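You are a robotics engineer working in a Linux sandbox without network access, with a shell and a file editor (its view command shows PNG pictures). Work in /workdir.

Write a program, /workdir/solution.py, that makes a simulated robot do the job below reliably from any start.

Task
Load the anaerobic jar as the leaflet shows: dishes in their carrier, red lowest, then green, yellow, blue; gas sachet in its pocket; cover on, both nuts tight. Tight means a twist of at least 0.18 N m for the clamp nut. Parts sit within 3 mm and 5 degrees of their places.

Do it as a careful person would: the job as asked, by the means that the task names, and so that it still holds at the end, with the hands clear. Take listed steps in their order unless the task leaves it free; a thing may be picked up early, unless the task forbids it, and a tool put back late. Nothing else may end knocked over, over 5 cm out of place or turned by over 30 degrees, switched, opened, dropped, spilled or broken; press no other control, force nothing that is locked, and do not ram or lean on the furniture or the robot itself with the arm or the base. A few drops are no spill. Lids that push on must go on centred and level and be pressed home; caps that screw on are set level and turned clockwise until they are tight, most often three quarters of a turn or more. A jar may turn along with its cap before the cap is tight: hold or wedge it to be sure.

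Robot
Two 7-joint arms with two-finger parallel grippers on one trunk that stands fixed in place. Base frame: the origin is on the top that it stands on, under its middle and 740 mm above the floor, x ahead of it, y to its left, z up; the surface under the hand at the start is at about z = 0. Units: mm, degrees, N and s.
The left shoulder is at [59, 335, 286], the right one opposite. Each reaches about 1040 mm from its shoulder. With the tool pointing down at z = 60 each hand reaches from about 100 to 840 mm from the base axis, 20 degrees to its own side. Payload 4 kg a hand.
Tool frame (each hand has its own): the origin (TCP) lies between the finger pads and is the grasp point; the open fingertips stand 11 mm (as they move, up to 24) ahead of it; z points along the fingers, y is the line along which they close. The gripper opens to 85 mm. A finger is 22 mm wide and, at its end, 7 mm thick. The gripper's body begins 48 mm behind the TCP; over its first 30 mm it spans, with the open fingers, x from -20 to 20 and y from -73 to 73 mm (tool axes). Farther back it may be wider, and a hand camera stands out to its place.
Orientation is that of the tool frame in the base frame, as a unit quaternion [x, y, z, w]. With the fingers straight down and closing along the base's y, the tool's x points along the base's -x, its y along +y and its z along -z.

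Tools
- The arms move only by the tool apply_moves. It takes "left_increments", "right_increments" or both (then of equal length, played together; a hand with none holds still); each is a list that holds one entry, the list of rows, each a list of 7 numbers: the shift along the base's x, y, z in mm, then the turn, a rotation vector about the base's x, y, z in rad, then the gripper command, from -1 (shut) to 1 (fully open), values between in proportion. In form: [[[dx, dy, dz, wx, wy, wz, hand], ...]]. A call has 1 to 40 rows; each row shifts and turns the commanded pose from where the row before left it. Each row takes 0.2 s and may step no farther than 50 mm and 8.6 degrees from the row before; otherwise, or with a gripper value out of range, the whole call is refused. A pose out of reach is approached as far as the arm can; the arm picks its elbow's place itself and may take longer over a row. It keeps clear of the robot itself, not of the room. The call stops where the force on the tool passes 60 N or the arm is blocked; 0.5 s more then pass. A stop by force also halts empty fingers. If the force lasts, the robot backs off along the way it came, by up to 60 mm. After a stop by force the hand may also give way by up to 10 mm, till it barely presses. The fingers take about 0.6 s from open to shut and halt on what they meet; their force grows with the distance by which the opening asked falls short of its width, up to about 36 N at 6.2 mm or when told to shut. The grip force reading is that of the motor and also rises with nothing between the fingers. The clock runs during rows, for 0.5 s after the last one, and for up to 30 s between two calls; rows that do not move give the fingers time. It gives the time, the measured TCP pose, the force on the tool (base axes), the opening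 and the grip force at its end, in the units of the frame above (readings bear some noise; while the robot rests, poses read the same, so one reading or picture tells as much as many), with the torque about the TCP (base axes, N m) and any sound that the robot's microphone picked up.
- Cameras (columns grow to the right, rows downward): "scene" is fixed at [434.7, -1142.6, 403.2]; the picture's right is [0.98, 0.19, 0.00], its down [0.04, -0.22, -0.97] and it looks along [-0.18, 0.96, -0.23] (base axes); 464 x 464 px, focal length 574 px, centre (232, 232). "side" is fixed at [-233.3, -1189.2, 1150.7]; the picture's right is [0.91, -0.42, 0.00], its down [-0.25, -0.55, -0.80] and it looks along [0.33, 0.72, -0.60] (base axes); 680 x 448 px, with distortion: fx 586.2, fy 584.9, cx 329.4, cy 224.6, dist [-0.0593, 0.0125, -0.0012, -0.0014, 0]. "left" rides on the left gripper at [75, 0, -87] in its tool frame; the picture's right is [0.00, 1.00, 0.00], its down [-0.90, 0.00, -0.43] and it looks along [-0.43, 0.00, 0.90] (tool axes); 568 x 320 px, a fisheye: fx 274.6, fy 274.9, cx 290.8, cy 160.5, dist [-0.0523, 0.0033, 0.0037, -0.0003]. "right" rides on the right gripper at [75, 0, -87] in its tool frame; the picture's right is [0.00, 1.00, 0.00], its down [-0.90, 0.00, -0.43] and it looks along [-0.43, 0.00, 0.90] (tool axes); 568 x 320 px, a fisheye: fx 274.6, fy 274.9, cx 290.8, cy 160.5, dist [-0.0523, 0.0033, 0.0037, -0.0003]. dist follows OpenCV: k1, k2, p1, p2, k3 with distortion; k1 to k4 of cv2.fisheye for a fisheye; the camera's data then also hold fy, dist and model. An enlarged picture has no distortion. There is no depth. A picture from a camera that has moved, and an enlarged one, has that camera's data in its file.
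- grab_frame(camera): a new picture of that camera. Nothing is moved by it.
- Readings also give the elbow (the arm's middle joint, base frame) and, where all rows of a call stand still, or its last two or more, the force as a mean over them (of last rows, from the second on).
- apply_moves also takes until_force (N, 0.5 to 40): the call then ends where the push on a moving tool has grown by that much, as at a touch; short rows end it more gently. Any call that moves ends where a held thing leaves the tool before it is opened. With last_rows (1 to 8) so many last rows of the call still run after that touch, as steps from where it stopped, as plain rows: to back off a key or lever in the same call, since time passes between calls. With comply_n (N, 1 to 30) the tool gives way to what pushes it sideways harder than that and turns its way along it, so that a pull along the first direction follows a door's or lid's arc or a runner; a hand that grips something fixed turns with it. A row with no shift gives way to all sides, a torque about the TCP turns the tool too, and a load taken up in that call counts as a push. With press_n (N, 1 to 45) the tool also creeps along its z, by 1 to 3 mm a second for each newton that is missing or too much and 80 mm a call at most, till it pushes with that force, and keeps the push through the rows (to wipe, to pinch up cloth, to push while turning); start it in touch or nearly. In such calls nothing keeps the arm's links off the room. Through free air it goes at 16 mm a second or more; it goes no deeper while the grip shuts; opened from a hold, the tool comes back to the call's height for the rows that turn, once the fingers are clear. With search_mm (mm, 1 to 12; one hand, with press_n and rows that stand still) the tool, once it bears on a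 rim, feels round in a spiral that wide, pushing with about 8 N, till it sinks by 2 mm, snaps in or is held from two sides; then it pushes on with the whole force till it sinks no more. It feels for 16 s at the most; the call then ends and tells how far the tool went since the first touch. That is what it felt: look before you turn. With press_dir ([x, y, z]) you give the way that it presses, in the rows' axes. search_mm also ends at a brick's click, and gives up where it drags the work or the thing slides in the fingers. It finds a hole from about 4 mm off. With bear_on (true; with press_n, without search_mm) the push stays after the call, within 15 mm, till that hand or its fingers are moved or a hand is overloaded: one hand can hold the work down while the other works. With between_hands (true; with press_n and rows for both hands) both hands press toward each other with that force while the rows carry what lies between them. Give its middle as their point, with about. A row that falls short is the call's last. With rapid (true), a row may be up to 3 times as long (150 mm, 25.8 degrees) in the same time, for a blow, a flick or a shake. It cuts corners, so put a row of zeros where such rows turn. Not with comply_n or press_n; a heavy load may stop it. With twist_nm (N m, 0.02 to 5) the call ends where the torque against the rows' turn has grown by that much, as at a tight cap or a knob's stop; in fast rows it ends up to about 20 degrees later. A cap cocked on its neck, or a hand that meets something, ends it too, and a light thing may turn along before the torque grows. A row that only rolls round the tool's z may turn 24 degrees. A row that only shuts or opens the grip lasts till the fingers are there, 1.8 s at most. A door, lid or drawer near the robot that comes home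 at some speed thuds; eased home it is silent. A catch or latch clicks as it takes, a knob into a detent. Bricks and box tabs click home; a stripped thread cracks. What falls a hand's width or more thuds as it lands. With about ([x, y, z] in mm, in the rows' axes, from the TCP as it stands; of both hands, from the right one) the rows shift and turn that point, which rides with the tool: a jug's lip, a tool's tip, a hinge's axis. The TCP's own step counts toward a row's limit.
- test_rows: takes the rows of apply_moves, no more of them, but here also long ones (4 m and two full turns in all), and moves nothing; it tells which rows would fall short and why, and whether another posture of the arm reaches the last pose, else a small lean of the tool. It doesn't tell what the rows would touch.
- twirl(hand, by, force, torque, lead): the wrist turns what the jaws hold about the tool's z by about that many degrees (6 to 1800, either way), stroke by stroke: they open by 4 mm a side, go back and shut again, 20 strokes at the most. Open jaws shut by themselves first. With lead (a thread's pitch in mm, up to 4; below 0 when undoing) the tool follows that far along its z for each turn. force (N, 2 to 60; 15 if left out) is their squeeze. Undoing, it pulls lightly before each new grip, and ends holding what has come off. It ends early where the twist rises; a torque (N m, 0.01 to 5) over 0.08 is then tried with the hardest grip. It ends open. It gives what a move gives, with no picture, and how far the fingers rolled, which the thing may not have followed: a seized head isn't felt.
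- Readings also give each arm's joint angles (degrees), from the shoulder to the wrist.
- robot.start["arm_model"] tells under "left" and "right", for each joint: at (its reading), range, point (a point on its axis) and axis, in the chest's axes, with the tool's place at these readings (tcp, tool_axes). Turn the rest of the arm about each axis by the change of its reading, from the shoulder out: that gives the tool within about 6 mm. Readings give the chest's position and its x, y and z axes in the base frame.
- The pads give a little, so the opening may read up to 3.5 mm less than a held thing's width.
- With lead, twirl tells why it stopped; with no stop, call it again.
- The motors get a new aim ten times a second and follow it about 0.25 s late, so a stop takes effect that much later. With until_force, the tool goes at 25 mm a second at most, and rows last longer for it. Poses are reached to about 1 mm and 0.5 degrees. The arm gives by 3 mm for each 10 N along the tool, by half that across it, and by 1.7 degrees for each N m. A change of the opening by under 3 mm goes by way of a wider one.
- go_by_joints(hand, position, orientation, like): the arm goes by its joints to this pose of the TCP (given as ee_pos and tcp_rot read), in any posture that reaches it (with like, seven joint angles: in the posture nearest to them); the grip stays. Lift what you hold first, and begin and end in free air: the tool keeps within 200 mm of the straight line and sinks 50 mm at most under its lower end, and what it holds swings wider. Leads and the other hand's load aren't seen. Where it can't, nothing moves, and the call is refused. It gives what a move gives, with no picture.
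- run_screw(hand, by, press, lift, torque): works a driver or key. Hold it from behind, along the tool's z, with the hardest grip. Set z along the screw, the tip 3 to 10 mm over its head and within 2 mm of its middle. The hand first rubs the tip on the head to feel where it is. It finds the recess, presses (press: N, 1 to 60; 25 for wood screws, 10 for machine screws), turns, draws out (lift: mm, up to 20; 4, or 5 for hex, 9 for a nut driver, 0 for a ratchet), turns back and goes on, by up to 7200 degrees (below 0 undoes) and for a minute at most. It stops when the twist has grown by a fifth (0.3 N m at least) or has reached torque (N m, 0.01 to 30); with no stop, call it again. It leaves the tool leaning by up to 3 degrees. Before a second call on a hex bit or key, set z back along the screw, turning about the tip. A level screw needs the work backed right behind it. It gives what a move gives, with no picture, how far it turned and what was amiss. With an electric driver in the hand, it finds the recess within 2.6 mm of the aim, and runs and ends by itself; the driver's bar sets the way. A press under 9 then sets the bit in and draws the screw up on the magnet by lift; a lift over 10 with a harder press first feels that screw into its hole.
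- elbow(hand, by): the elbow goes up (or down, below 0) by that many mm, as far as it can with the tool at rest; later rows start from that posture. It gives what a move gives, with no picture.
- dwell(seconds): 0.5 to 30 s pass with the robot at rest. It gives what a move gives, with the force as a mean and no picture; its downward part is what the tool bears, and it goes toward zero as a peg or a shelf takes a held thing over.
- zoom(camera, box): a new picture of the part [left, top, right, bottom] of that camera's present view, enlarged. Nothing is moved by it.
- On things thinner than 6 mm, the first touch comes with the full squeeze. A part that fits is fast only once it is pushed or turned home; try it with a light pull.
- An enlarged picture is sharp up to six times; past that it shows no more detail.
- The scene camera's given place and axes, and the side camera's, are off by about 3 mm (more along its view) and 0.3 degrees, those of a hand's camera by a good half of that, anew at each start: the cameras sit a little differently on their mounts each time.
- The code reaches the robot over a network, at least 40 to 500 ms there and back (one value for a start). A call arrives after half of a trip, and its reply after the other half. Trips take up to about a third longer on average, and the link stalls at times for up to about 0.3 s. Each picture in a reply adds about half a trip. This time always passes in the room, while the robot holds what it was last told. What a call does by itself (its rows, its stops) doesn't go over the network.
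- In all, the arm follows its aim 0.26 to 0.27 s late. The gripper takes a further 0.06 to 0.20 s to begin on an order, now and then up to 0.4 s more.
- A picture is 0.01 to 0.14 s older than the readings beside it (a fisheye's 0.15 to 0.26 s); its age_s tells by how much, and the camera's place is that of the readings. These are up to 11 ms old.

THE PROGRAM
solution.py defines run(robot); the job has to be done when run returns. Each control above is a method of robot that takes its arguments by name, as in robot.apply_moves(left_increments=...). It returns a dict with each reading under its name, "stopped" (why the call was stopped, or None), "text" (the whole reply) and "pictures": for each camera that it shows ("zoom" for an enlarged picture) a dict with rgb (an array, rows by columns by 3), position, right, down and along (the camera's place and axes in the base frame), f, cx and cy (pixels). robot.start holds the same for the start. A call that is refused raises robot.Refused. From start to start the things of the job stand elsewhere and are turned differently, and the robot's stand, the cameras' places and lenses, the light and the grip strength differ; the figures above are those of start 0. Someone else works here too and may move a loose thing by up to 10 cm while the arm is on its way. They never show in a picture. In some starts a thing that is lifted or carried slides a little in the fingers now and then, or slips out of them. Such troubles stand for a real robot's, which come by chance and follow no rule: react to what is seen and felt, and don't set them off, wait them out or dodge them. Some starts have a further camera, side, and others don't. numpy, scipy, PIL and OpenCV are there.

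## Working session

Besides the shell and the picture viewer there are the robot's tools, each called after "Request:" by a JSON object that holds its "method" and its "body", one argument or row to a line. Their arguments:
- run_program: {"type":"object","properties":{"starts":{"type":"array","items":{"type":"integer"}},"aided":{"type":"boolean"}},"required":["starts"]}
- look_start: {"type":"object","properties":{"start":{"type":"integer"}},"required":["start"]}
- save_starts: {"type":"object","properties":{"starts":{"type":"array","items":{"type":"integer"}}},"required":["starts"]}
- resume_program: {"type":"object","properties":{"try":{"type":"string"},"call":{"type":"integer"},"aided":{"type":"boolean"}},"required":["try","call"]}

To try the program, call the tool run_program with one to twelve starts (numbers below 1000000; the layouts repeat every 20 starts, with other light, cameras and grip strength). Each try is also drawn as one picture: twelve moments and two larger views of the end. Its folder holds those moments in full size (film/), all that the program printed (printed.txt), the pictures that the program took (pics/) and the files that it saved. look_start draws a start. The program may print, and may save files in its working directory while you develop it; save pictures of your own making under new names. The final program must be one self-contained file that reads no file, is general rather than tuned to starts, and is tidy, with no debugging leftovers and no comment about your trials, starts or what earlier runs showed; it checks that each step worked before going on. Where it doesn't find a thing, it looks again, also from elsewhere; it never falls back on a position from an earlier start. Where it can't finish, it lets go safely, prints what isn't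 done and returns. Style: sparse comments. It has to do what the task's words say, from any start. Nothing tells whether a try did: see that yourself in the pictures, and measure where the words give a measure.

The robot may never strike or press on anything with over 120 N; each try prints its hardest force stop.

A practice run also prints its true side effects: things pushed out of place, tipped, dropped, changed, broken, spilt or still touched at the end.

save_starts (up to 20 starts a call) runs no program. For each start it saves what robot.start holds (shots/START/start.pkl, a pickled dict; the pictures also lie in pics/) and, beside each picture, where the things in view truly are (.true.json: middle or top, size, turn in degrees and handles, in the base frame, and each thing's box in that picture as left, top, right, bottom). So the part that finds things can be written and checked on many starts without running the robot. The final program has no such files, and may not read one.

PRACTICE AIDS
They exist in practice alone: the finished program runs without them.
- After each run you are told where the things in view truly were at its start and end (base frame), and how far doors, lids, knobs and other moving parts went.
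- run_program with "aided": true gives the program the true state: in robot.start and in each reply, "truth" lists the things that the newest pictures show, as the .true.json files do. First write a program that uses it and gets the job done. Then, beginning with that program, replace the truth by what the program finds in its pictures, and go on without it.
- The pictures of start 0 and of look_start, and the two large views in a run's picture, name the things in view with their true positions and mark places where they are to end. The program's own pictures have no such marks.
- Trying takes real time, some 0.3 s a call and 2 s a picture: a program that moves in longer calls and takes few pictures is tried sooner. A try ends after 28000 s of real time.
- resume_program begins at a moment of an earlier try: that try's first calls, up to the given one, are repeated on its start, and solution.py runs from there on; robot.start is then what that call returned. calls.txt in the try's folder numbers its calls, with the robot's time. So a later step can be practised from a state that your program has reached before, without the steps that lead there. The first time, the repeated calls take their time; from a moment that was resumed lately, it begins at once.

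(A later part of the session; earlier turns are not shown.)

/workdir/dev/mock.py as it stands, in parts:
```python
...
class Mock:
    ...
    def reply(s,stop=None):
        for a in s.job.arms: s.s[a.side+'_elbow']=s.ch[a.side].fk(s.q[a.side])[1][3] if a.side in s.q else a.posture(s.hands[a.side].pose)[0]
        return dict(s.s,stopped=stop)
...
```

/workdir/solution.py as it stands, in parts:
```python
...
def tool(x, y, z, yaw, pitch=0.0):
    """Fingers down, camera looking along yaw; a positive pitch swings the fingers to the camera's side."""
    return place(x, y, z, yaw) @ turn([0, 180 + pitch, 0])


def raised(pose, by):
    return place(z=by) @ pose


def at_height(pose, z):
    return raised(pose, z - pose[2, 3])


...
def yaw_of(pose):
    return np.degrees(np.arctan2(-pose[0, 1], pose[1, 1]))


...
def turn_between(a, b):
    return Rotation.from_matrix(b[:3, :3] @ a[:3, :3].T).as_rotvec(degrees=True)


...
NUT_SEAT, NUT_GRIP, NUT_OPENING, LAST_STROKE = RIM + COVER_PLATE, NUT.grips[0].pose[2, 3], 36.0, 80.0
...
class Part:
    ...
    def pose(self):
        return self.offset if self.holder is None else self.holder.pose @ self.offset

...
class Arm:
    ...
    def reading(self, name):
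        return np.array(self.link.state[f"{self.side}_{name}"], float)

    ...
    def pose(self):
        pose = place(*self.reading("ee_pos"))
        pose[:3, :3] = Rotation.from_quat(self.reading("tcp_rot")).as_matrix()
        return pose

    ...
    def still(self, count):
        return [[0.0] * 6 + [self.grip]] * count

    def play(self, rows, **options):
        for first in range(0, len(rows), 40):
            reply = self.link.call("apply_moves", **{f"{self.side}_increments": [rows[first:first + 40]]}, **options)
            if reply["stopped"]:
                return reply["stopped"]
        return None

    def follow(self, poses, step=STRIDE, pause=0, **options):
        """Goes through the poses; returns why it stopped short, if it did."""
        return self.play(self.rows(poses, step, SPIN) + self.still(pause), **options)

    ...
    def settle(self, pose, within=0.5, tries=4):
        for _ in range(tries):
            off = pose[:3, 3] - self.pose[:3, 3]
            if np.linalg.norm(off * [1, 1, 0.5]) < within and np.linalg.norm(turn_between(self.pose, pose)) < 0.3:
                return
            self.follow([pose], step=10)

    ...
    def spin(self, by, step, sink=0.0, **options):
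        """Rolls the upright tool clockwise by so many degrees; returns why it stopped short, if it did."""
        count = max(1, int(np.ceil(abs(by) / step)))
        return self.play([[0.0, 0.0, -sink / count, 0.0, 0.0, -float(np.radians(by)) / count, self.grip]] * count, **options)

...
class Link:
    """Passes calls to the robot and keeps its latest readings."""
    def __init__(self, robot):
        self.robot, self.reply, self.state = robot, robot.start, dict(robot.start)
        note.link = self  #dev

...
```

Request:
{"method": "resume_program", "body": {
  "try": "038_start108",
  "call": 544,
  "aided": true
}}

```text
start 108: the program ran to its end; ended at 882 s after 3 calls; force stops 0; side effects: anaer nut0 is still touched; picture: runs/040_start108/film.png
truly, at the start (base frame, mm): anaerobic jar middle [300.0, 86.0, 69.0], turned -93.0 degrees; dish carrier middle [467.0, 100.0, 50.0], turned -48.0 degrees; culture dish middle [305.0, 292.0, 8.0], turned 2.0 degrees; culture dish middle [101.0, 8.0, 8.0], turned -153.0 degrees; culture dish middle [166.0, 308.0, 8.0], turned 153.0 degrees; culture dish middle [206.0, -60.0, 8.0], turned -78.0 degrees; gas sachet middle [182.0, -232.0, 53.0], turned -122.0 degrees; jar cover middle [394.0, -191.0, 18.0], turned 59.0 degrees; clamp nut middle [185.0, 219.0, 9.0], turned -126.0 degrees; clamp nut middle [117.0, -82.0, 9.0], turned -166.0 degrees; jar leaflet middle [662.0, 60.0, 133.0], turned -88.0 degrees
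truly, at the end (base frame, mm): anaerobic jar middle [299.0, 88.0, 69.0], turned -96.0 degrees; dish carrier middle [288.0, 89.0, 58.0], turned -96.0 degrees; culture dish middle [284.0, 89.0, 19.0], turned -95.0 degrees; culture dish middle [286.0, 90.0, 33.0], turned -96.0 degrees; culture dish middle [284.0, 89.0, 48.0], turned -96.0 degrees; culture dish middle [284.0, 90.0, 63.0], turned -95.0 degrees; gas sachet middle [338.0, 84.0, 56.0], turned 84.0 degrees; jar cover middle [300.0, 89.0, 136.0], turned 84.0 degrees; clamp nut middle [290.0, 5.0, 142.0], turned -19.0 degrees; clamp nut middle [308.0, 170.0, 136.0], turned 178.0 degrees; sachet stand middle [182.0, -232.0, 15.0], turned -122.0 degrees; jar leaflet middle [662.0, 60.0, 133.0], turned -88.0 degrees; float bell middle [320.0, -410.0, 18.0], turned -90.0 degrees
start 873.0 [291.9   5.3 171.6] -4.8 [-0.48 -0.55  0.  ] [ 0.4 -0.1 -0.5] [ 0.01  0.   -0.01] 26.2 None 
         [([299.0, 89.0, 69.0], -95.0, 0), ([288.0, 90.0, 58.0], -95.0, 0), ([292.0, 5.0, 150.0], -139.0, 1), ([307.0, 172.0, 136.0], 179.0, 0)]
[1 875s]    STOP apply_moves stopped in row 7 (right hand): the force on the tool changed by as much as was asked; the commanded pose now l
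lower 875.0 [291.4   5.5 164.4] -4.8 [0. 0. 0.] [0.3 0.3 0.6] [-0.04 -0.02 -0.01] 26.2 None stopped in row 7 (right hand): the force on the to
         [([299.0, 88.0, 69.0], -96.0, 0), ([288.0, 89.0, 58.0], -96.0, 0), ([291.0, 6.0, 142.0], -139.0, 0), ([308.0, 171.0, 136.0], 178.0, 0)]
left 7.303502734405839
stroke 881.7 [290.2   5.7 163.5] 115.0 [-0.13  0.22  0.  ] [1.1 2.4 3.1] [-0.04  0.07  0.03] 26.2 None 
         [([299.0, 88.0, 69.0], -96.0, 0), ([288.0, 89.0, 58.0], -96.0, 0), ([290.0, 5.0, 142.0], -19.0, 0), ([308.0, 171.0, 136.0], 178.0, 0)]
```

```bash
cd /workdir; cat > dev/start_test2.py <<'E'
note = lambda *a: None
def state(link):
    t = link.reply.get('truth') or []
    jar = [x for x in t if x['name'] == 'anaerobic jar']; nut = [x for x in t if x['name'] == 'clamp nut' and x['centre'][1] < 100]
    car = [x for x in t if x['name'] == 'dish carrier']
    return [(x['centre'], x.get('yaw'), x.get('tilt')) for x in jar + nut], (not nut or nut[0]['tilt'] > 8 or (car and car[0]['tilt'] > 2))
class A(Arm):
    def __init__(self, link, side):
        self.link, self.side, self.grip = link, side, -1.0
def run(robot):
    link = Link(robot); arm = A(link, 'right')
    y0 = yaw_of(arm.pose); centre = np.array([291.3, 5.0]); z0 = NUT_SEAT + NUT_GRIP
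    F = lambda: arm.reading('ft_force').tolist()
    for k, (dx, dy, sink) in enumerate(TRIALS):
        seat = tool(*(centre + [dx, dy]), z0, y0)
        if k:
            arm.follow([raised(seat, 13.5)], step=2); arm.settle(raised(seat, 13.5))
        stopped = arm.follow([raised(seat, 5)], step=1.5, until_force=3)
        left = arm.pose[2, 3] - z0
        s, bad = state(link)
        print(k, (dx, dy), 'lower', bool(stopped), 'left %.1f' % left, np.round(arm.pose[:2, 3] - centre, 1), F(), s, 'BAD' if bad else '')
        if bad: return
        poses = [tool(*seat[:2, 3], z0 + left - sink * s, y0 - 240 * s) for s in np.linspace(0, 1, 31)[1:]]
        stopped = arm.follow(poses, twist_nm=0.12)
        s, bad = state(link)
        print('      stroke', bool(stopped), 'z %.1f' % (arm.pose[2, 3] - z0), F(), s, 'BAD' if bad else '')
        if bad: return
        arm.spin(-270, 20, -1.5)
        centre = arm.pose[:2, 3]
        if arm.follow([at_height(arm.pose, z0 + 14)], step=1.5, until_force=4):
            arm.spin(-60, 20, -1.0)
            if arm.follow([at_height(arm.pose, z0 + 14)], step=1.5, until_force=4):
                print('stuck', F(), state(link)); return
        s, bad = state(link)
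        if bad: print('BAD in undoing', s); return
E
cat dev/parts/{10,20,30,40}*.py dev/start_test2.py | sed 's/note.link = self/pass/' > solution.py; echo "TRIALS=[(0.5,0.4,1.5),(-0.8,0,1.5),(0,0.8,1.5),(0,-0.8,1.5),(0.8,0,1.5),(1.3,0,1.5),(0,1.3,1.5),(-1.3,0,1.5),(0,-1.3,1.5),(0,0,1.5),(1.8,0,1.5),(0,1.8,1.5)]" >> solution.py
```

```text
(no output)
```

Request:
{"method": "resume_program", "body": {
  "try": "038_start108",
  "call": 544,
  "aided": true
}}

```text
start 108: the program ran to its end; ended at 917 s after 20 calls; force stops 0; side effects: none; picture: runs/041_start108/film.png
truly, at the start (base frame, mm): anaerobic jar middle [300.0, 86.0, 69.0], turned -93.0 degrees; dish carrier middle [467.0, 100.0, 50.0], turned -48.0 degrees; culture dish middle [305.0, 292.0, 8.0], turned 2.0 degrees; culture dish middle [101.0, 8.0, 8.0], turned -153.0 degrees; culture dish middle [166.0, 308.0, 8.0], turned 153.0 degrees; culture dish middle [206.0, -60.0, 8.0], turned -78.0 degrees; gas sachet middle [182.0, -232.0, 53.0], turned -122.0 degrees; jar cover middle [394.0, -191.0, 18.0], turned 59.0 degrees; clamp nut middle [185.0, 219.0, 9.0], turned -126.0 degrees; clamp nut middle [117.0, -82.0, 9.0], turned -166.0 degrees; jar leaflet middle [662.0, 60.0, 133.0], turned -88.0 degrees
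truly, at the end (base frame, mm): anaerobic jar middle [297.0, 97.0, 71.0], turned -162.0 degrees; dish carrier middle [293.0, 106.0, 60.0], turned -174.0 degrees; culture dish middle [292.0, 112.0, 50.0], turned -171.0 degrees; culture dish middle [293.0, 111.0, 65.0], turned -161.0 degrees; gas sachet middle [310.0, 62.0, 57.0], turned 18.0 degrees; jar cover middle [299.0, 98.0, 138.0], turned 19.0 degrees; clamp nut middle [-29.0, 264.0, 14.0], turned -126.0 degrees; clamp nut middle [378.0, 124.0, 136.0], turned 119.0 degrees; sachet stand middle [182.0, -232.0, 15.0], turned -122.0 degrees; jar leaflet middle [662.0, 60.0, 133.0], turned -88.0 degrees; float bell middle [320.0, -410.0, 18.0], turned -90.0 degrees
0 (0.5, 0.4) lower True left 7.3 [0.5 0.9] [0.4, 0.7, 0.6] [([299.0, 88.0, 69.0], -96.0, 0), ([291.0, 6.0, 142.0], -139.0, 0)] 
      stroke False z 6.4 [2.4, 1.8, 2.8] [([300.0, 88.0, 69.0], -96.0, 0), ([291.0, 5.0, 142.0], -19.0, 0)] 
1 (-0.8, 0) lower True left 7.2 [-0.6  0. ] [1.2, -0.7, 0.6] [([299.0, 87.0, 69.0], -97.0, 0), ([290.0, 5.0, 142.0], -140.0, 0)] 
      stroke False z 6.5 [0.3, -0.5, 1.8] [([299.0, 87.0, 69.0], -97.0, 0), ([290.0, 5.0, 142.0], -19.0, 0)] 
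2 (0, 0.8) lower True left 8.3 [-0.2  0.5] [-0.6, -1.1, -0.6] [([299.0, 87.0, 69.0], -97.0, 0), ([290.0, 5.0, 144.0], -139.0, 0)] 
      stroke True z 8.2 [0.2, 0.1, 0.0] [([296.0, 96.0, 71.0], -159.0, 2)] BAD
```

```bash
cd /workdir; python3 - <<'E'
s=open('dev/start_test2.py').read()
s=s.replace("""        left = arm.pose[2, 3] - z0
        s, bad""","""        lefts = [arm.pose[2, 3] - z0]
        for _ in range(3):
            arm.follow([raised(seat, 5)], step=1, until_force=3)
            lefts.append(arm.pose[2, 3] - z0)
            if lefts[-2] - lefts[-1] < 0.4: break
        left = lefts[-1]; print(np.round(lefts, 1), end=' ')
        s, bad""")
open('dev/start_test3.py','w').write(s)
E
cat dev/parts/{10,20,30,40}*.py dev/start_test3.py | sed 's/note.link = self/pass/' > solution.py; echo "TRIALS=[(0.5,0.4,1.5),(-0.8,0,1.5),(0,0.8,1.5),(0,-0.8,1.5),(0.8,0,1.5),(1.3,0,1.5),(0,1.3,1.5),(-1.3,0,1.5),(0,-1.3,1.5),(0,0,1.5),(1.8,0,1.5),(0,1.8,1.5),(-1.2,-1.2,1.5),(-1.2,1.2,1.5)]" >> solution.py
```

```text
(no output)
```

Request:
{"method": "resume_program", "body": {
  "try": "038_start108",
  "call": 544,
  "aided": true
}}

```text
start 108: the program ran to its end; ended at 918 s after 19 calls; force stops 1, the hardest at 116 N; side effects: none; picture: runs/042_start108/film.png
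truly, at the start (base frame, mm): anaerobic jar middle [300.0, 86.0, 69.0], turned -93.0 degrees; dish carrier middle [467.0, 100.0, 50.0], turned -48.0 degrees; culture dish middle [305.0, 292.0, 8.0], turned 2.0 degrees; culture dish middle [101.0, 8.0, 8.0], turned -153.0 degrees; culture dish middle [166.0, 308.0, 8.0], turned 153.0 degrees; culture dish middle [206.0, -60.0, 8.0], turned -78.0 degrees; gas sachet middle [182.0, -232.0, 53.0], turned -122.0 degrees; jar cover middle [394.0, -191.0, 18.0], turned 59.0 degrees; clamp nut middle [185.0, 219.0, 9.0], turned -126.0 degrees; clamp nut middle [117.0, -82.0, 9.0], turned -166.0 degrees; jar leaflet middle [662.0, 60.0, 133.0], turned -88.0 degrees
truly, at the end (base frame, mm): anaerobic jar middle [514.0, 221.0, 82.0], turned 51.0 degrees; dish carrier middle [334.0, -160.0, 68.0], turned 147.0 degrees; culture dish middle [643.0, 477.0, 14.0], turned -10.0 degrees; culture dish middle [149.0, 501.0, 63.0], turned -131.0 degrees; culture dish middle [47.0, 130.0, 46.0], turned 23.0 degrees; gas sachet middle [516.0, 236.0, 115.0], turned -123.0 degrees; jar cover middle [528.0, 394.0, 85.0], turned 55.0 degrees; clamp nut middle [516.0, 122.0, 121.0], turned -89.0 degrees; sachet stand middle [182.0, -232.0, 15.0], turned -122.0 degrees; jar leaflet middle [681.0, 54.0, 133.0], turned -90.0 degrees; float bell middle [320.0, -410.0, 18.0], turned -90.0 degrees
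[7.3 7.2] 0 (0.5, 0.4) lower True left 7.2 [0.5 0.8] [0.0, 0.1, 0.6] [([299.0, 88.0, 69.0], -96.0, 0), ([291.0, 6.0, 142.0], -139.0, 0)] 
      stroke False z 6.4 [-1.8, -0.7, 3.5] [([299.0, 88.0, 69.0], -96.0, 0), ([291.0, 6.0, 142.0], -19.0, 0)] 
[7.1 7.1] 1 (-0.8, 0) lower True left 7.1 [-0.6 -0.1] [0.7, -0.1, 0.2] [([299.0, 87.0, 69.0], -97.0, 0), ([289.0, 5.0, 142.0], -140.0, 0)] 
      stroke False z 6.4 [-1.3, -2.9, 2.2] [([299.0, 87.0, 69.0], -97.0, 0), ([289.0, 5.0, 142.0], -20.0, 0)] 
[ 9.9 10.1] 2 (0, 0.8) lower True left 10.1 [0.5 0.6] [-0.4, 0.6, 0.3] [([299.0, 88.0, 69.0], -97.0, 0), ([289.0, 7.0, 145.0], -139.0, 0)] 
      stroke True z 59.1 [1.9, -2.6, -0.6] [([517.0, 224.0, 87.0], 125.0, 68)] BAD
```

```bash
cd /workdir; cp dev/final_v1.py solution.py; for f in runs/*/log.txt runs/*/printed.txt; do grep -H -A1 "left first nut\|left second nut\|left nut" $f 2>/dev/null | grep -v '^--' | sed 's/runs\///; s/\/log.txt//' | paste - - | sed -E 's/^([0-9]+_start[0-9]+).*left (.*nut[^ ]*) ([0-9.None-]+).*first stroke \[[^,]*, [^,]*, ([0-9.]+).*\] (\[.*\]) \[.*/\1 \2 \3 -> \4 \5/' | cut -c1-110; done
```

```text
016_start42 first nut 6.7 -> 133.2 [-2.4, 1.9, 2.4]
018_start43 first nut 6.75 -> 132.95 [-1.1, -2.0, 2.8]
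018_start43 second nut 7.17 -> 133.47 [4.3, -0.1, 2.5]
020_start45 first nut 9.53 -> 133.42 [-0.1, 0.6, -1.1]
020_start45 second nut 7.32 -> 133.62 [2.2, 1.4, 1.5]
021_start47 first nut 9.06 -> 133.65 [-0.9, 0.5, -0.3]
021_start47 second nut 9.24 -> 133.94 [0.6, -1.2, 0.7]
022_start57 first nut 6.99 -> 133.39 [-1.2, 2.7, 1.7]
031_start62 first nut 6.77 -> 132.97 [-1.5, 2.4, 2.3]
031_start62 second nut 9.25 -> 133.25 [0.9, -0.7, -3.4]
032_start66 first nut 9.08 -> 133.78 [2.2, -2.3, 0.5]
032_start66 second nut 6.89 -> 133.5 [-4.5, 2.9, 4.4]
032_start94 first nut 6.74 -> 133.14 [-1.6, 0.0, 2.8]
032_start94 second nut 6.74 -> 133.04 [0.2, 2.2, 1.8]
033_start104 first nut 9.42 -> 133.92 [-0.8, -0.4, -0.1]
033_start104 second nut 6.88 -> 133.29 [4.5, 1.4, 2.3]
033_start117 first nut 7.09 -> 133.89 [-1.1, 0.5, -1.9]
033_start117 second nut 6.76 -> 133.66 [4.2, 0.2, -0.9]
```

```bash
cd /workdir; python3 - <<'E'
s=open('dev/start_test3.py').read()
s=s.replace("""        for _ in range(3):
            arm.follow([raised(seat, 5)], step=1, until_force=3)
            lefts.append(arm.pose[2, 3] - z0)
            if lefts[-2] - lefts[-1] < 0.4: break
""","""        for _ in range(2):
            if lefts[-1] < 7.7: break
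            arm.play(arm.still(5), press_n=4, press_dir=[0, 0, -1], comply_n=1)
            lefts.append(arm.pose[2, 3] - z0); print('   press', F(), np.round(arm.pose[:2, 3] - centre, 1), np.round(turn_between(seat, arm.pose), 1), state(link))
""")
s=s.replace("""        if bad: return
        poses""","""        if bad: return
        if left > 7.7:
            arm.follow([at_height(arm.pose, z0 + 14)], step=2); continue
        poses""")
open('dev/start_test4.py','w').write(s)
E
cat dev/parts/{10,20,30,40}*.py dev/start_test4.py | sed 's/note.link = self/pass/' > solution.py; echo "TRIALS=[(0,1.5,1.5),(0,0.8,1.5),(0,-1.5,1.5),(1.5,0,1.5),(-1.5,0,1.5),(0,1.1,1.5),(1.2,1.2,1.5),(-1.2,1.2,1.5),(0,2.0,1.5),(0,-2,1.5),(2,0,1.5),(-2,0,1.5)]" >> solution.py
```

```text
(no output)
```

Request:
{"method": "resume_program", "body": {
  "try": "038_start108",
  "call": 544,
  "aided": true
}}

```text
start 108: the program ran to its end; ended at 1092 s after 103 calls; force stops 0; side effects: anaer nut0 is still touched; picture: runs/043_start108/film.png
truly, at the start (base frame, mm): anaerobic jar middle [300.0, 86.0, 69.0], turned -93.0 degrees; dish carrier middle [467.0, 100.0, 50.0], turned -48.0 degrees; culture dish middle [305.0, 292.0, 8.0], turned 2.0 degrees; culture dish middle [101.0, 8.0, 8.0], turned -153.0 degrees; culture dish middle [166.0, 308.0, 8.0], turned 153.0 degrees; culture dish middle [206.0, -60.0, 8.0], turned -78.0 degrees; gas sachet middle [182.0, -232.0, 53.0], turned -122.0 degrees; jar cover middle [394.0, -191.0, 18.0], turned 59.0 degrees; clamp nut middle [185.0, 219.0, 9.0], turned -126.0 degrees; clamp nut middle [117.0, -82.0, 9.0], turned -166.0 degrees; jar leaflet middle [662.0, 60.0, 133.0], turned -88.0 degrees
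truly, at the end (base frame, mm): anaerobic jar middle [301.0, 88.0, 69.0], turned -94.0 degrees; dish carrier middle [289.0, 88.0, 58.0], turned -94.0 degrees; culture dish middle [286.0, 89.0, 19.0], turned -94.0 degrees; culture dish middle [287.0, 90.0, 33.0], turned -94.0 degrees; culture dish middle [285.0, 89.0, 48.0], turned -94.0 degrees; culture dish middle [285.0, 90.0, 63.0], turned -94.0 degrees; gas sachet middle [340.0, 85.0, 56.0], turned 85.0 degrees; jar cover middle [302.0, 88.0, 136.0], turned 86.0 degrees; clamp nut middle [291.0, 6.0, 148.0], turned -135.0 degrees; clamp nut middle [307.0, 170.0, 136.0], turned 180.0 degrees; sachet stand middle [182.0, -232.0, 15.0], turned -122.0 degrees; jar leaflet middle [662.0, 60.0, 133.0], turned -88.0 degrees; float bell middle [320.0, -410.0, 18.0], turned -90.0 degrees
], False)
[10.6 10.5 10.6] 6 (1.2, 1.2) lower True left 10.6 [0.9 2. ] [0.1, -1.1, 2.4] [([300.0, 88.0, 69.0], -95.0, 0), ([293.0, 8.0, 146.0], -139.0, 0)] 
   press [0.3, -1.8, 3.1] [-0.8  0.9] [-0.4 -0.2 -0.1] ([([300.0, 88.0, 69.0], -95.0, 0), ([292.0, 6.0, 145.0], -139.0, 0)], False)
   press [0.6, -1.5, 0.4] [-0.3  0. ] [-0.3 -0.1  0. ] ([([300.0, 88.0, 69.0], -95.0, 0), ([292.0, 6.0, 143.0], -139.0, 0)], False)
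[9.8 9.2 7.5] 7 (-1.2, 1.2) lower True left 7.5 [-0.3  0. ] [0.6, -1.5, 0.4] [([300.0, 88.0, 69.0], -95.0, 0), ([292.0, 6.0, 143.0], -139.0, 0)] 
      stroke False z 6.1 [-1.3, -1.5, -0.3] [([300.0, 89.0, 69.0], -96.0, 0), ([292.0, 6.0, 142.0], -18.0, 0)] 
   press [-1.2, 0.2, 3.5] [0.3 0.6] [-0.1  0.   0. ] ([([300.0, 89.0, 69.0], -96.0, 0), ([292.0, 7.0, 145.0], -138.0, 0)], False)
   press [0.1, -1.6, 4.5] [ 0.2 -0.2] [-0.1  0.   0. ] ([([300.0, 89.0, 69.0], -96.0, 0), ([291.0, 6.0, 142.0], -138.0, 0)], False)
[9.7 8.9 6.6] 8 (0, 2.0) lower True left 6.6 [ 0.2 -0.2] [0.1, -1.6, 4.5] [([300.0, 89.0, 69.0], -96.0, 0), ([291.0, 6.0, 142.0], -138.0, 0)] 
      stroke False z 5.6 [-2.5, -6.0, 6.9] [([300.0, 89.0, 69.0], -96.0, 0), ([292.0, 7.0, 142.0], -17.0, 0)] 
   press [0.4, -0.7, 5.9] [-0.4 -1.7] [-0.  -0.5 -0.3] ([([300.0, 89.0, 69.0], -96.0, 0), ([292.0, 6.0, 142.0], -137.0, 0)], False)
[8.9 6.3] 9 (0, -2) lower True left 6.3 [-0.4 -1.7] [0.4, -0.7, 5.9] [([300.0, 89.0, 69.0], -96.0, 0), ([292.0, 6.0, 142.0], -137.0, 0)] 
      stroke False z 5.5 [-1.5, -1.6, 6.4] [([300.0, 89.0, 69.0], -95.0, 0), ([292.0, 6.0, 142.0], -16.0, 0)] 
   press [-0.6, -0.9, 3.7] [1. 0.] [ 0.3 -0.1 -0.2] ([([300.0, 89.0, 69.0], -95.0, 0), ([293.0, 6.0, 145.0], -137.0, 1)], False)
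   press [-0.1, -0.4, 2.6] [ 0.8 -1. ] [ 0.3 -0.2 -0.2] ([([300.0, 88.0, 69.0], -95.0, 0), ([293.0, 5.0, 142.0], -136.0, 0)], False)
[9.1 8.7 6.2] 10 (2, 0) lower True left 6.2 [ 0.8 -1. ] [-0.1, -0.4, 2.6] [([300.0, 88.0, 69.0], -95.0, 0), ([293.0, 5.0, 142.0], -136.0, 0)] 
      stroke False z 5.3 [-2.0, -3.3, 5.5] [([300.0, 88.0, 69.0], -95.0, 0), ([294.0, 5.0, 142.0], -15.0, 0)] 
   press [0.2, 0.1, 3.8] [-3.2  0.6] [-0.1 -0.2 -0.1] ([([301.0, 88.0, 69.0], -94.0, 0), ([292.0, 6.0, 146.0], -135.0, 0)], False)
   press [0.0, 0.0, 4.2] [-3.1  0.7] [-0.1 -0.2 -0.1] ([([301.0, 88.0, 69.0], -94.0, 0), ([292.0, 6.0, 146.0], -135.0, 0)], False)
[10.3 10.2 10.2] 11 (-2, 0) lower True left 10.2 [-3.1  0.7] [0.0, 0.0, 4.2] [([301.0, 88.0, 69.0], -94.0, 0), ([292.0, 6.0, 146.0], -135.0, 0)]
```

```bash
cd /workdir; cp dev/final_v1.py solution.py; cut -c1-200 runs/043_start108/printed.txt | head -32
```

```text
   press [0.3, -3.1, 5.4] [0.1 1. ] [-0.1 -0.3  0. ] ([([299.0, 89.0, 69.0], -96.0, 0), ([291.0, 6.0, 142.0], -139.0, 0)], False)
[9.6 7.3] 0 (0, 1.5) lower True left 7.3 [0.1 1. ] [0.3, -3.1, 5.4] [([299.0, 89.0, 69.0], -96.0, 0), ([291.0, 6.0, 142.0], -139.0, 0)] 
      stroke False z 6.5 [-0.9, -1.4, 7.7] [([299.0, 89.0, 69.0], -96.0, 0), ([291.0, 6.0, 142.0], -19.0, 0)] 
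   press [-0.2, -1.2, 2.0] [0.3 0.7] [0.2 0.1 0.1] ([([299.0, 89.0, 69.0], -96.0, 0), ([291.0, 8.0, 145.0], -139.0, 0)], False)
   press [-0.6, -1.1, 4.3] [0.1 0.4] [0.2 0.1 0.1] ([([299.0, 89.0, 69.0], -96.0, 0), ([291.0, 7.0, 145.0], -139.0, 0)], False)
[10.3 10.   9.6] 1 (0, 0.8) lower True left 9.6 [0.1 0.4] [-0.6, -1.1, 4.3] [([299.0, 89.0, 69.0], -96.0, 0), ([291.0, 7.0, 145.0], -139.0, 0)] 
[7.] 2 (0, -1.5) lower True left 7.0 [ 0.1 -1.1] [0.5, 0.1, 0.8] [([299.0, 88.0, 69.0], -96.0, 0), ([290.0, 6.0, 142.0], -140.0, 0)] 
      stroke False z 6.3 [-0.3, 2.6, 2.1] [([299.0, 88.0, 69.0], -96.0, 0), ([291.0, 5.0, 142.0], -19.0, 0)] 
   press [-0.2, -1.0, 1.7] [ 0.2 -0.7] [-0.2 -0.1  0. ] ([([299.0, 87.0, 69.0], -96.0, 0), ([291.0, 5.0, 142.0], -139.0, 0)], False)
[9.5 7.1] 3 (1.5, 0) lower True left 7.1 [ 0.2 -0.7] [-0.2, -1.0, 1.7] [([299.0, 87.0, 69.0], -96.0, 0), ([291.0, 5.0, 142.0], -139.0, 0)] 
      stroke False z 6.4 [-3.2, -1.4, 4.6] [([300.0, 87.0, 69.0], -95.0, 0), ([292.0, 5.0, 142.0], -19.0, 0)] 
   press [-1.1, -2.1, 4.4] [-1.1 -0.6] [ 0.   0.2 -0.2] ([([300.0, 87.0, 69.0], -95.0, 0), ([292.0, 5.0, 142.0], -139.0, 0)], False)
[9.3 7. ] 4 (-1.5, 0) lower True left 7.0 [-1.1 -0.6] [-1.1, -2.1, 4.4] [([300.0, 87.0, 69.0], -95.0, 0), ([292.0, 5.0, 142.0], -139.0, 0)] 
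      stroke False z 6.2 [-1.0, -2.0, 7.3] [([300.0, 87.0, 69.0], -95.0, 0), ([292.0, 5.0, 142.0], -19.0, 0)] 
[7.] 5 (0, 1.1) lower True left 7.0 [0.2 0.2] [-0.7, -0.3, 0.7] [([300.0, 87.0, 69.0], -96.0, 0), ([292.0, 5.0, 142.0], -139.0, 0)] 
      stroke False z 6.1 [-1.4, -4.0, 4.4] [([300.0, 88.0, 69.0], -96.0, 0), ([292.0, 5.0, 142.0], -18.0, 0)] 
   press [0.3, -1.2, 4.4] [0.8 2. ] [ 0.3 -0.   0. ] ([([300.0, 88.0, 69.0], -95.0, 0), ([293.0, 8.0, 146.0], -139.0, 0)], False)
   press [0.1, -1.1, 2.4] [0.9 2. ] [ 0.3 -0.   0. ] ([([300.0, 88.0, 69.0], -95.0, 0), ([293.0, 8.0, 146.0], -139.0, 0)], False)
[10.6 10.5 10.6] 6 (1.2, 1.2) lower True left 10.6 [0.9 2. ] [0.1, -1.1, 2.4] [([300.0, 88.0, 69.0], -95.0, 0), ([293.0, 8.0, 146.0], -139.0, 0)] 
   press [0.3, -1.8, 3.1] [-0.8  0.9] [-0.4 -0.2 -0.1] ([([300.0, 88.0, 69.0], -95.0, 0), ([292.0, 6.0, 145.0], -139.0, 0)], False)
   press [0.6, -1.5, 0.4] [-0.3  0. ] [-0.3 -0.1  0. ] ([([300.0, 88.0, 69.0], -95.0, 0), ([292.0, 6.0, 143.0], -139.0, 0)], False)
[9.8 9.2 7.5] 7 (-1.2, 1.2) lower True left 7.5 [-0.3  0. ] [0.6, -1.5, 0.4] [([300.0, 88.0, 69.0], -95.0, 0), ([292.0, 6.0, 143.0], -139.0, 0)] 
      stroke False z 6.1 [-1.3, -1.5, -0.3] [([300.0, 89.0, 69.0], -96.0, 0), ([292.0, 6.0, 142.0], -18.0, 0)] 
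   press [-1.2, 0.2, 3.5] [0.3 0.6] [-0.1  0.   0. ] ([([300.0, 89.0, 69.0], -96.0, 0), ([292.0, 7.0, 145.0], -138.0, 0)], False)
   press [0.1, -1.6, 4.5] [ 0.2 -0.2] [-0.1  0.   0. ] ([([300.0, 89.0, 69.0], -96.0, 0), ([291.0, 6.0, 142.0], -138.0, 0)], False)
[9.7 8.9 6.6] 8 (0, 2.0) lower True left 6.6 [ 0.2 -0.2] [0.1, -1.6, 4.5] [([300.0, 89.0, 69.0], -96.0, 0), ([291.0, 6.0, 142.0], -138.0, 0)] 
      stroke False z 5.6 [-2.5, -6.0, 6.9] [([300.0, 89.0, 69.0], -96.0, 0), ([292.0, 7.0, 142.0], -17.0, 0)] 
   press [0.4, -0.7, 5.9] [-0.4 -1.7] [-0.  -0.5 -0.3] ([([300.0, 89.0, 69.0], -96.0, 0), ([292.0, 6.0, 142.0], -137.0, 0)], False)
[8.9 6.3] 9 (0, -2) lower True left 6.3 [-0.4 -1.7] [0.4, -0.7, 5.9] [([300.0, 89.0, 69.0], -96.0, 0), ([292.0, 6.0, 142.0], -137.0, 0)] 
      stroke False z 5.5 [-1.5, -1.6, 6.4] [([300.0, 89.0, 69.0], -95.0, 0), ([292.0, 6.0, 142.0], -16.0, 0)] 
   press [-0.6, -0.9, 3.7] [1. 0.] [ 0.3 -0.1 -0.2] ([([300.0, 89.0, 69.0], -95.0, 0), ([293.0, 6.0, 145.0], -137.0, 1)], False)
   press [-0.1, -0.4, 2.6] [ 0.8 -1. ] [ 0.3 -0.2 -0.2] ([([300.0, 88.0, 69.0], -95.0, 0), ([293.0, 5.0, 142.0], -136.0, 0)], False)
```

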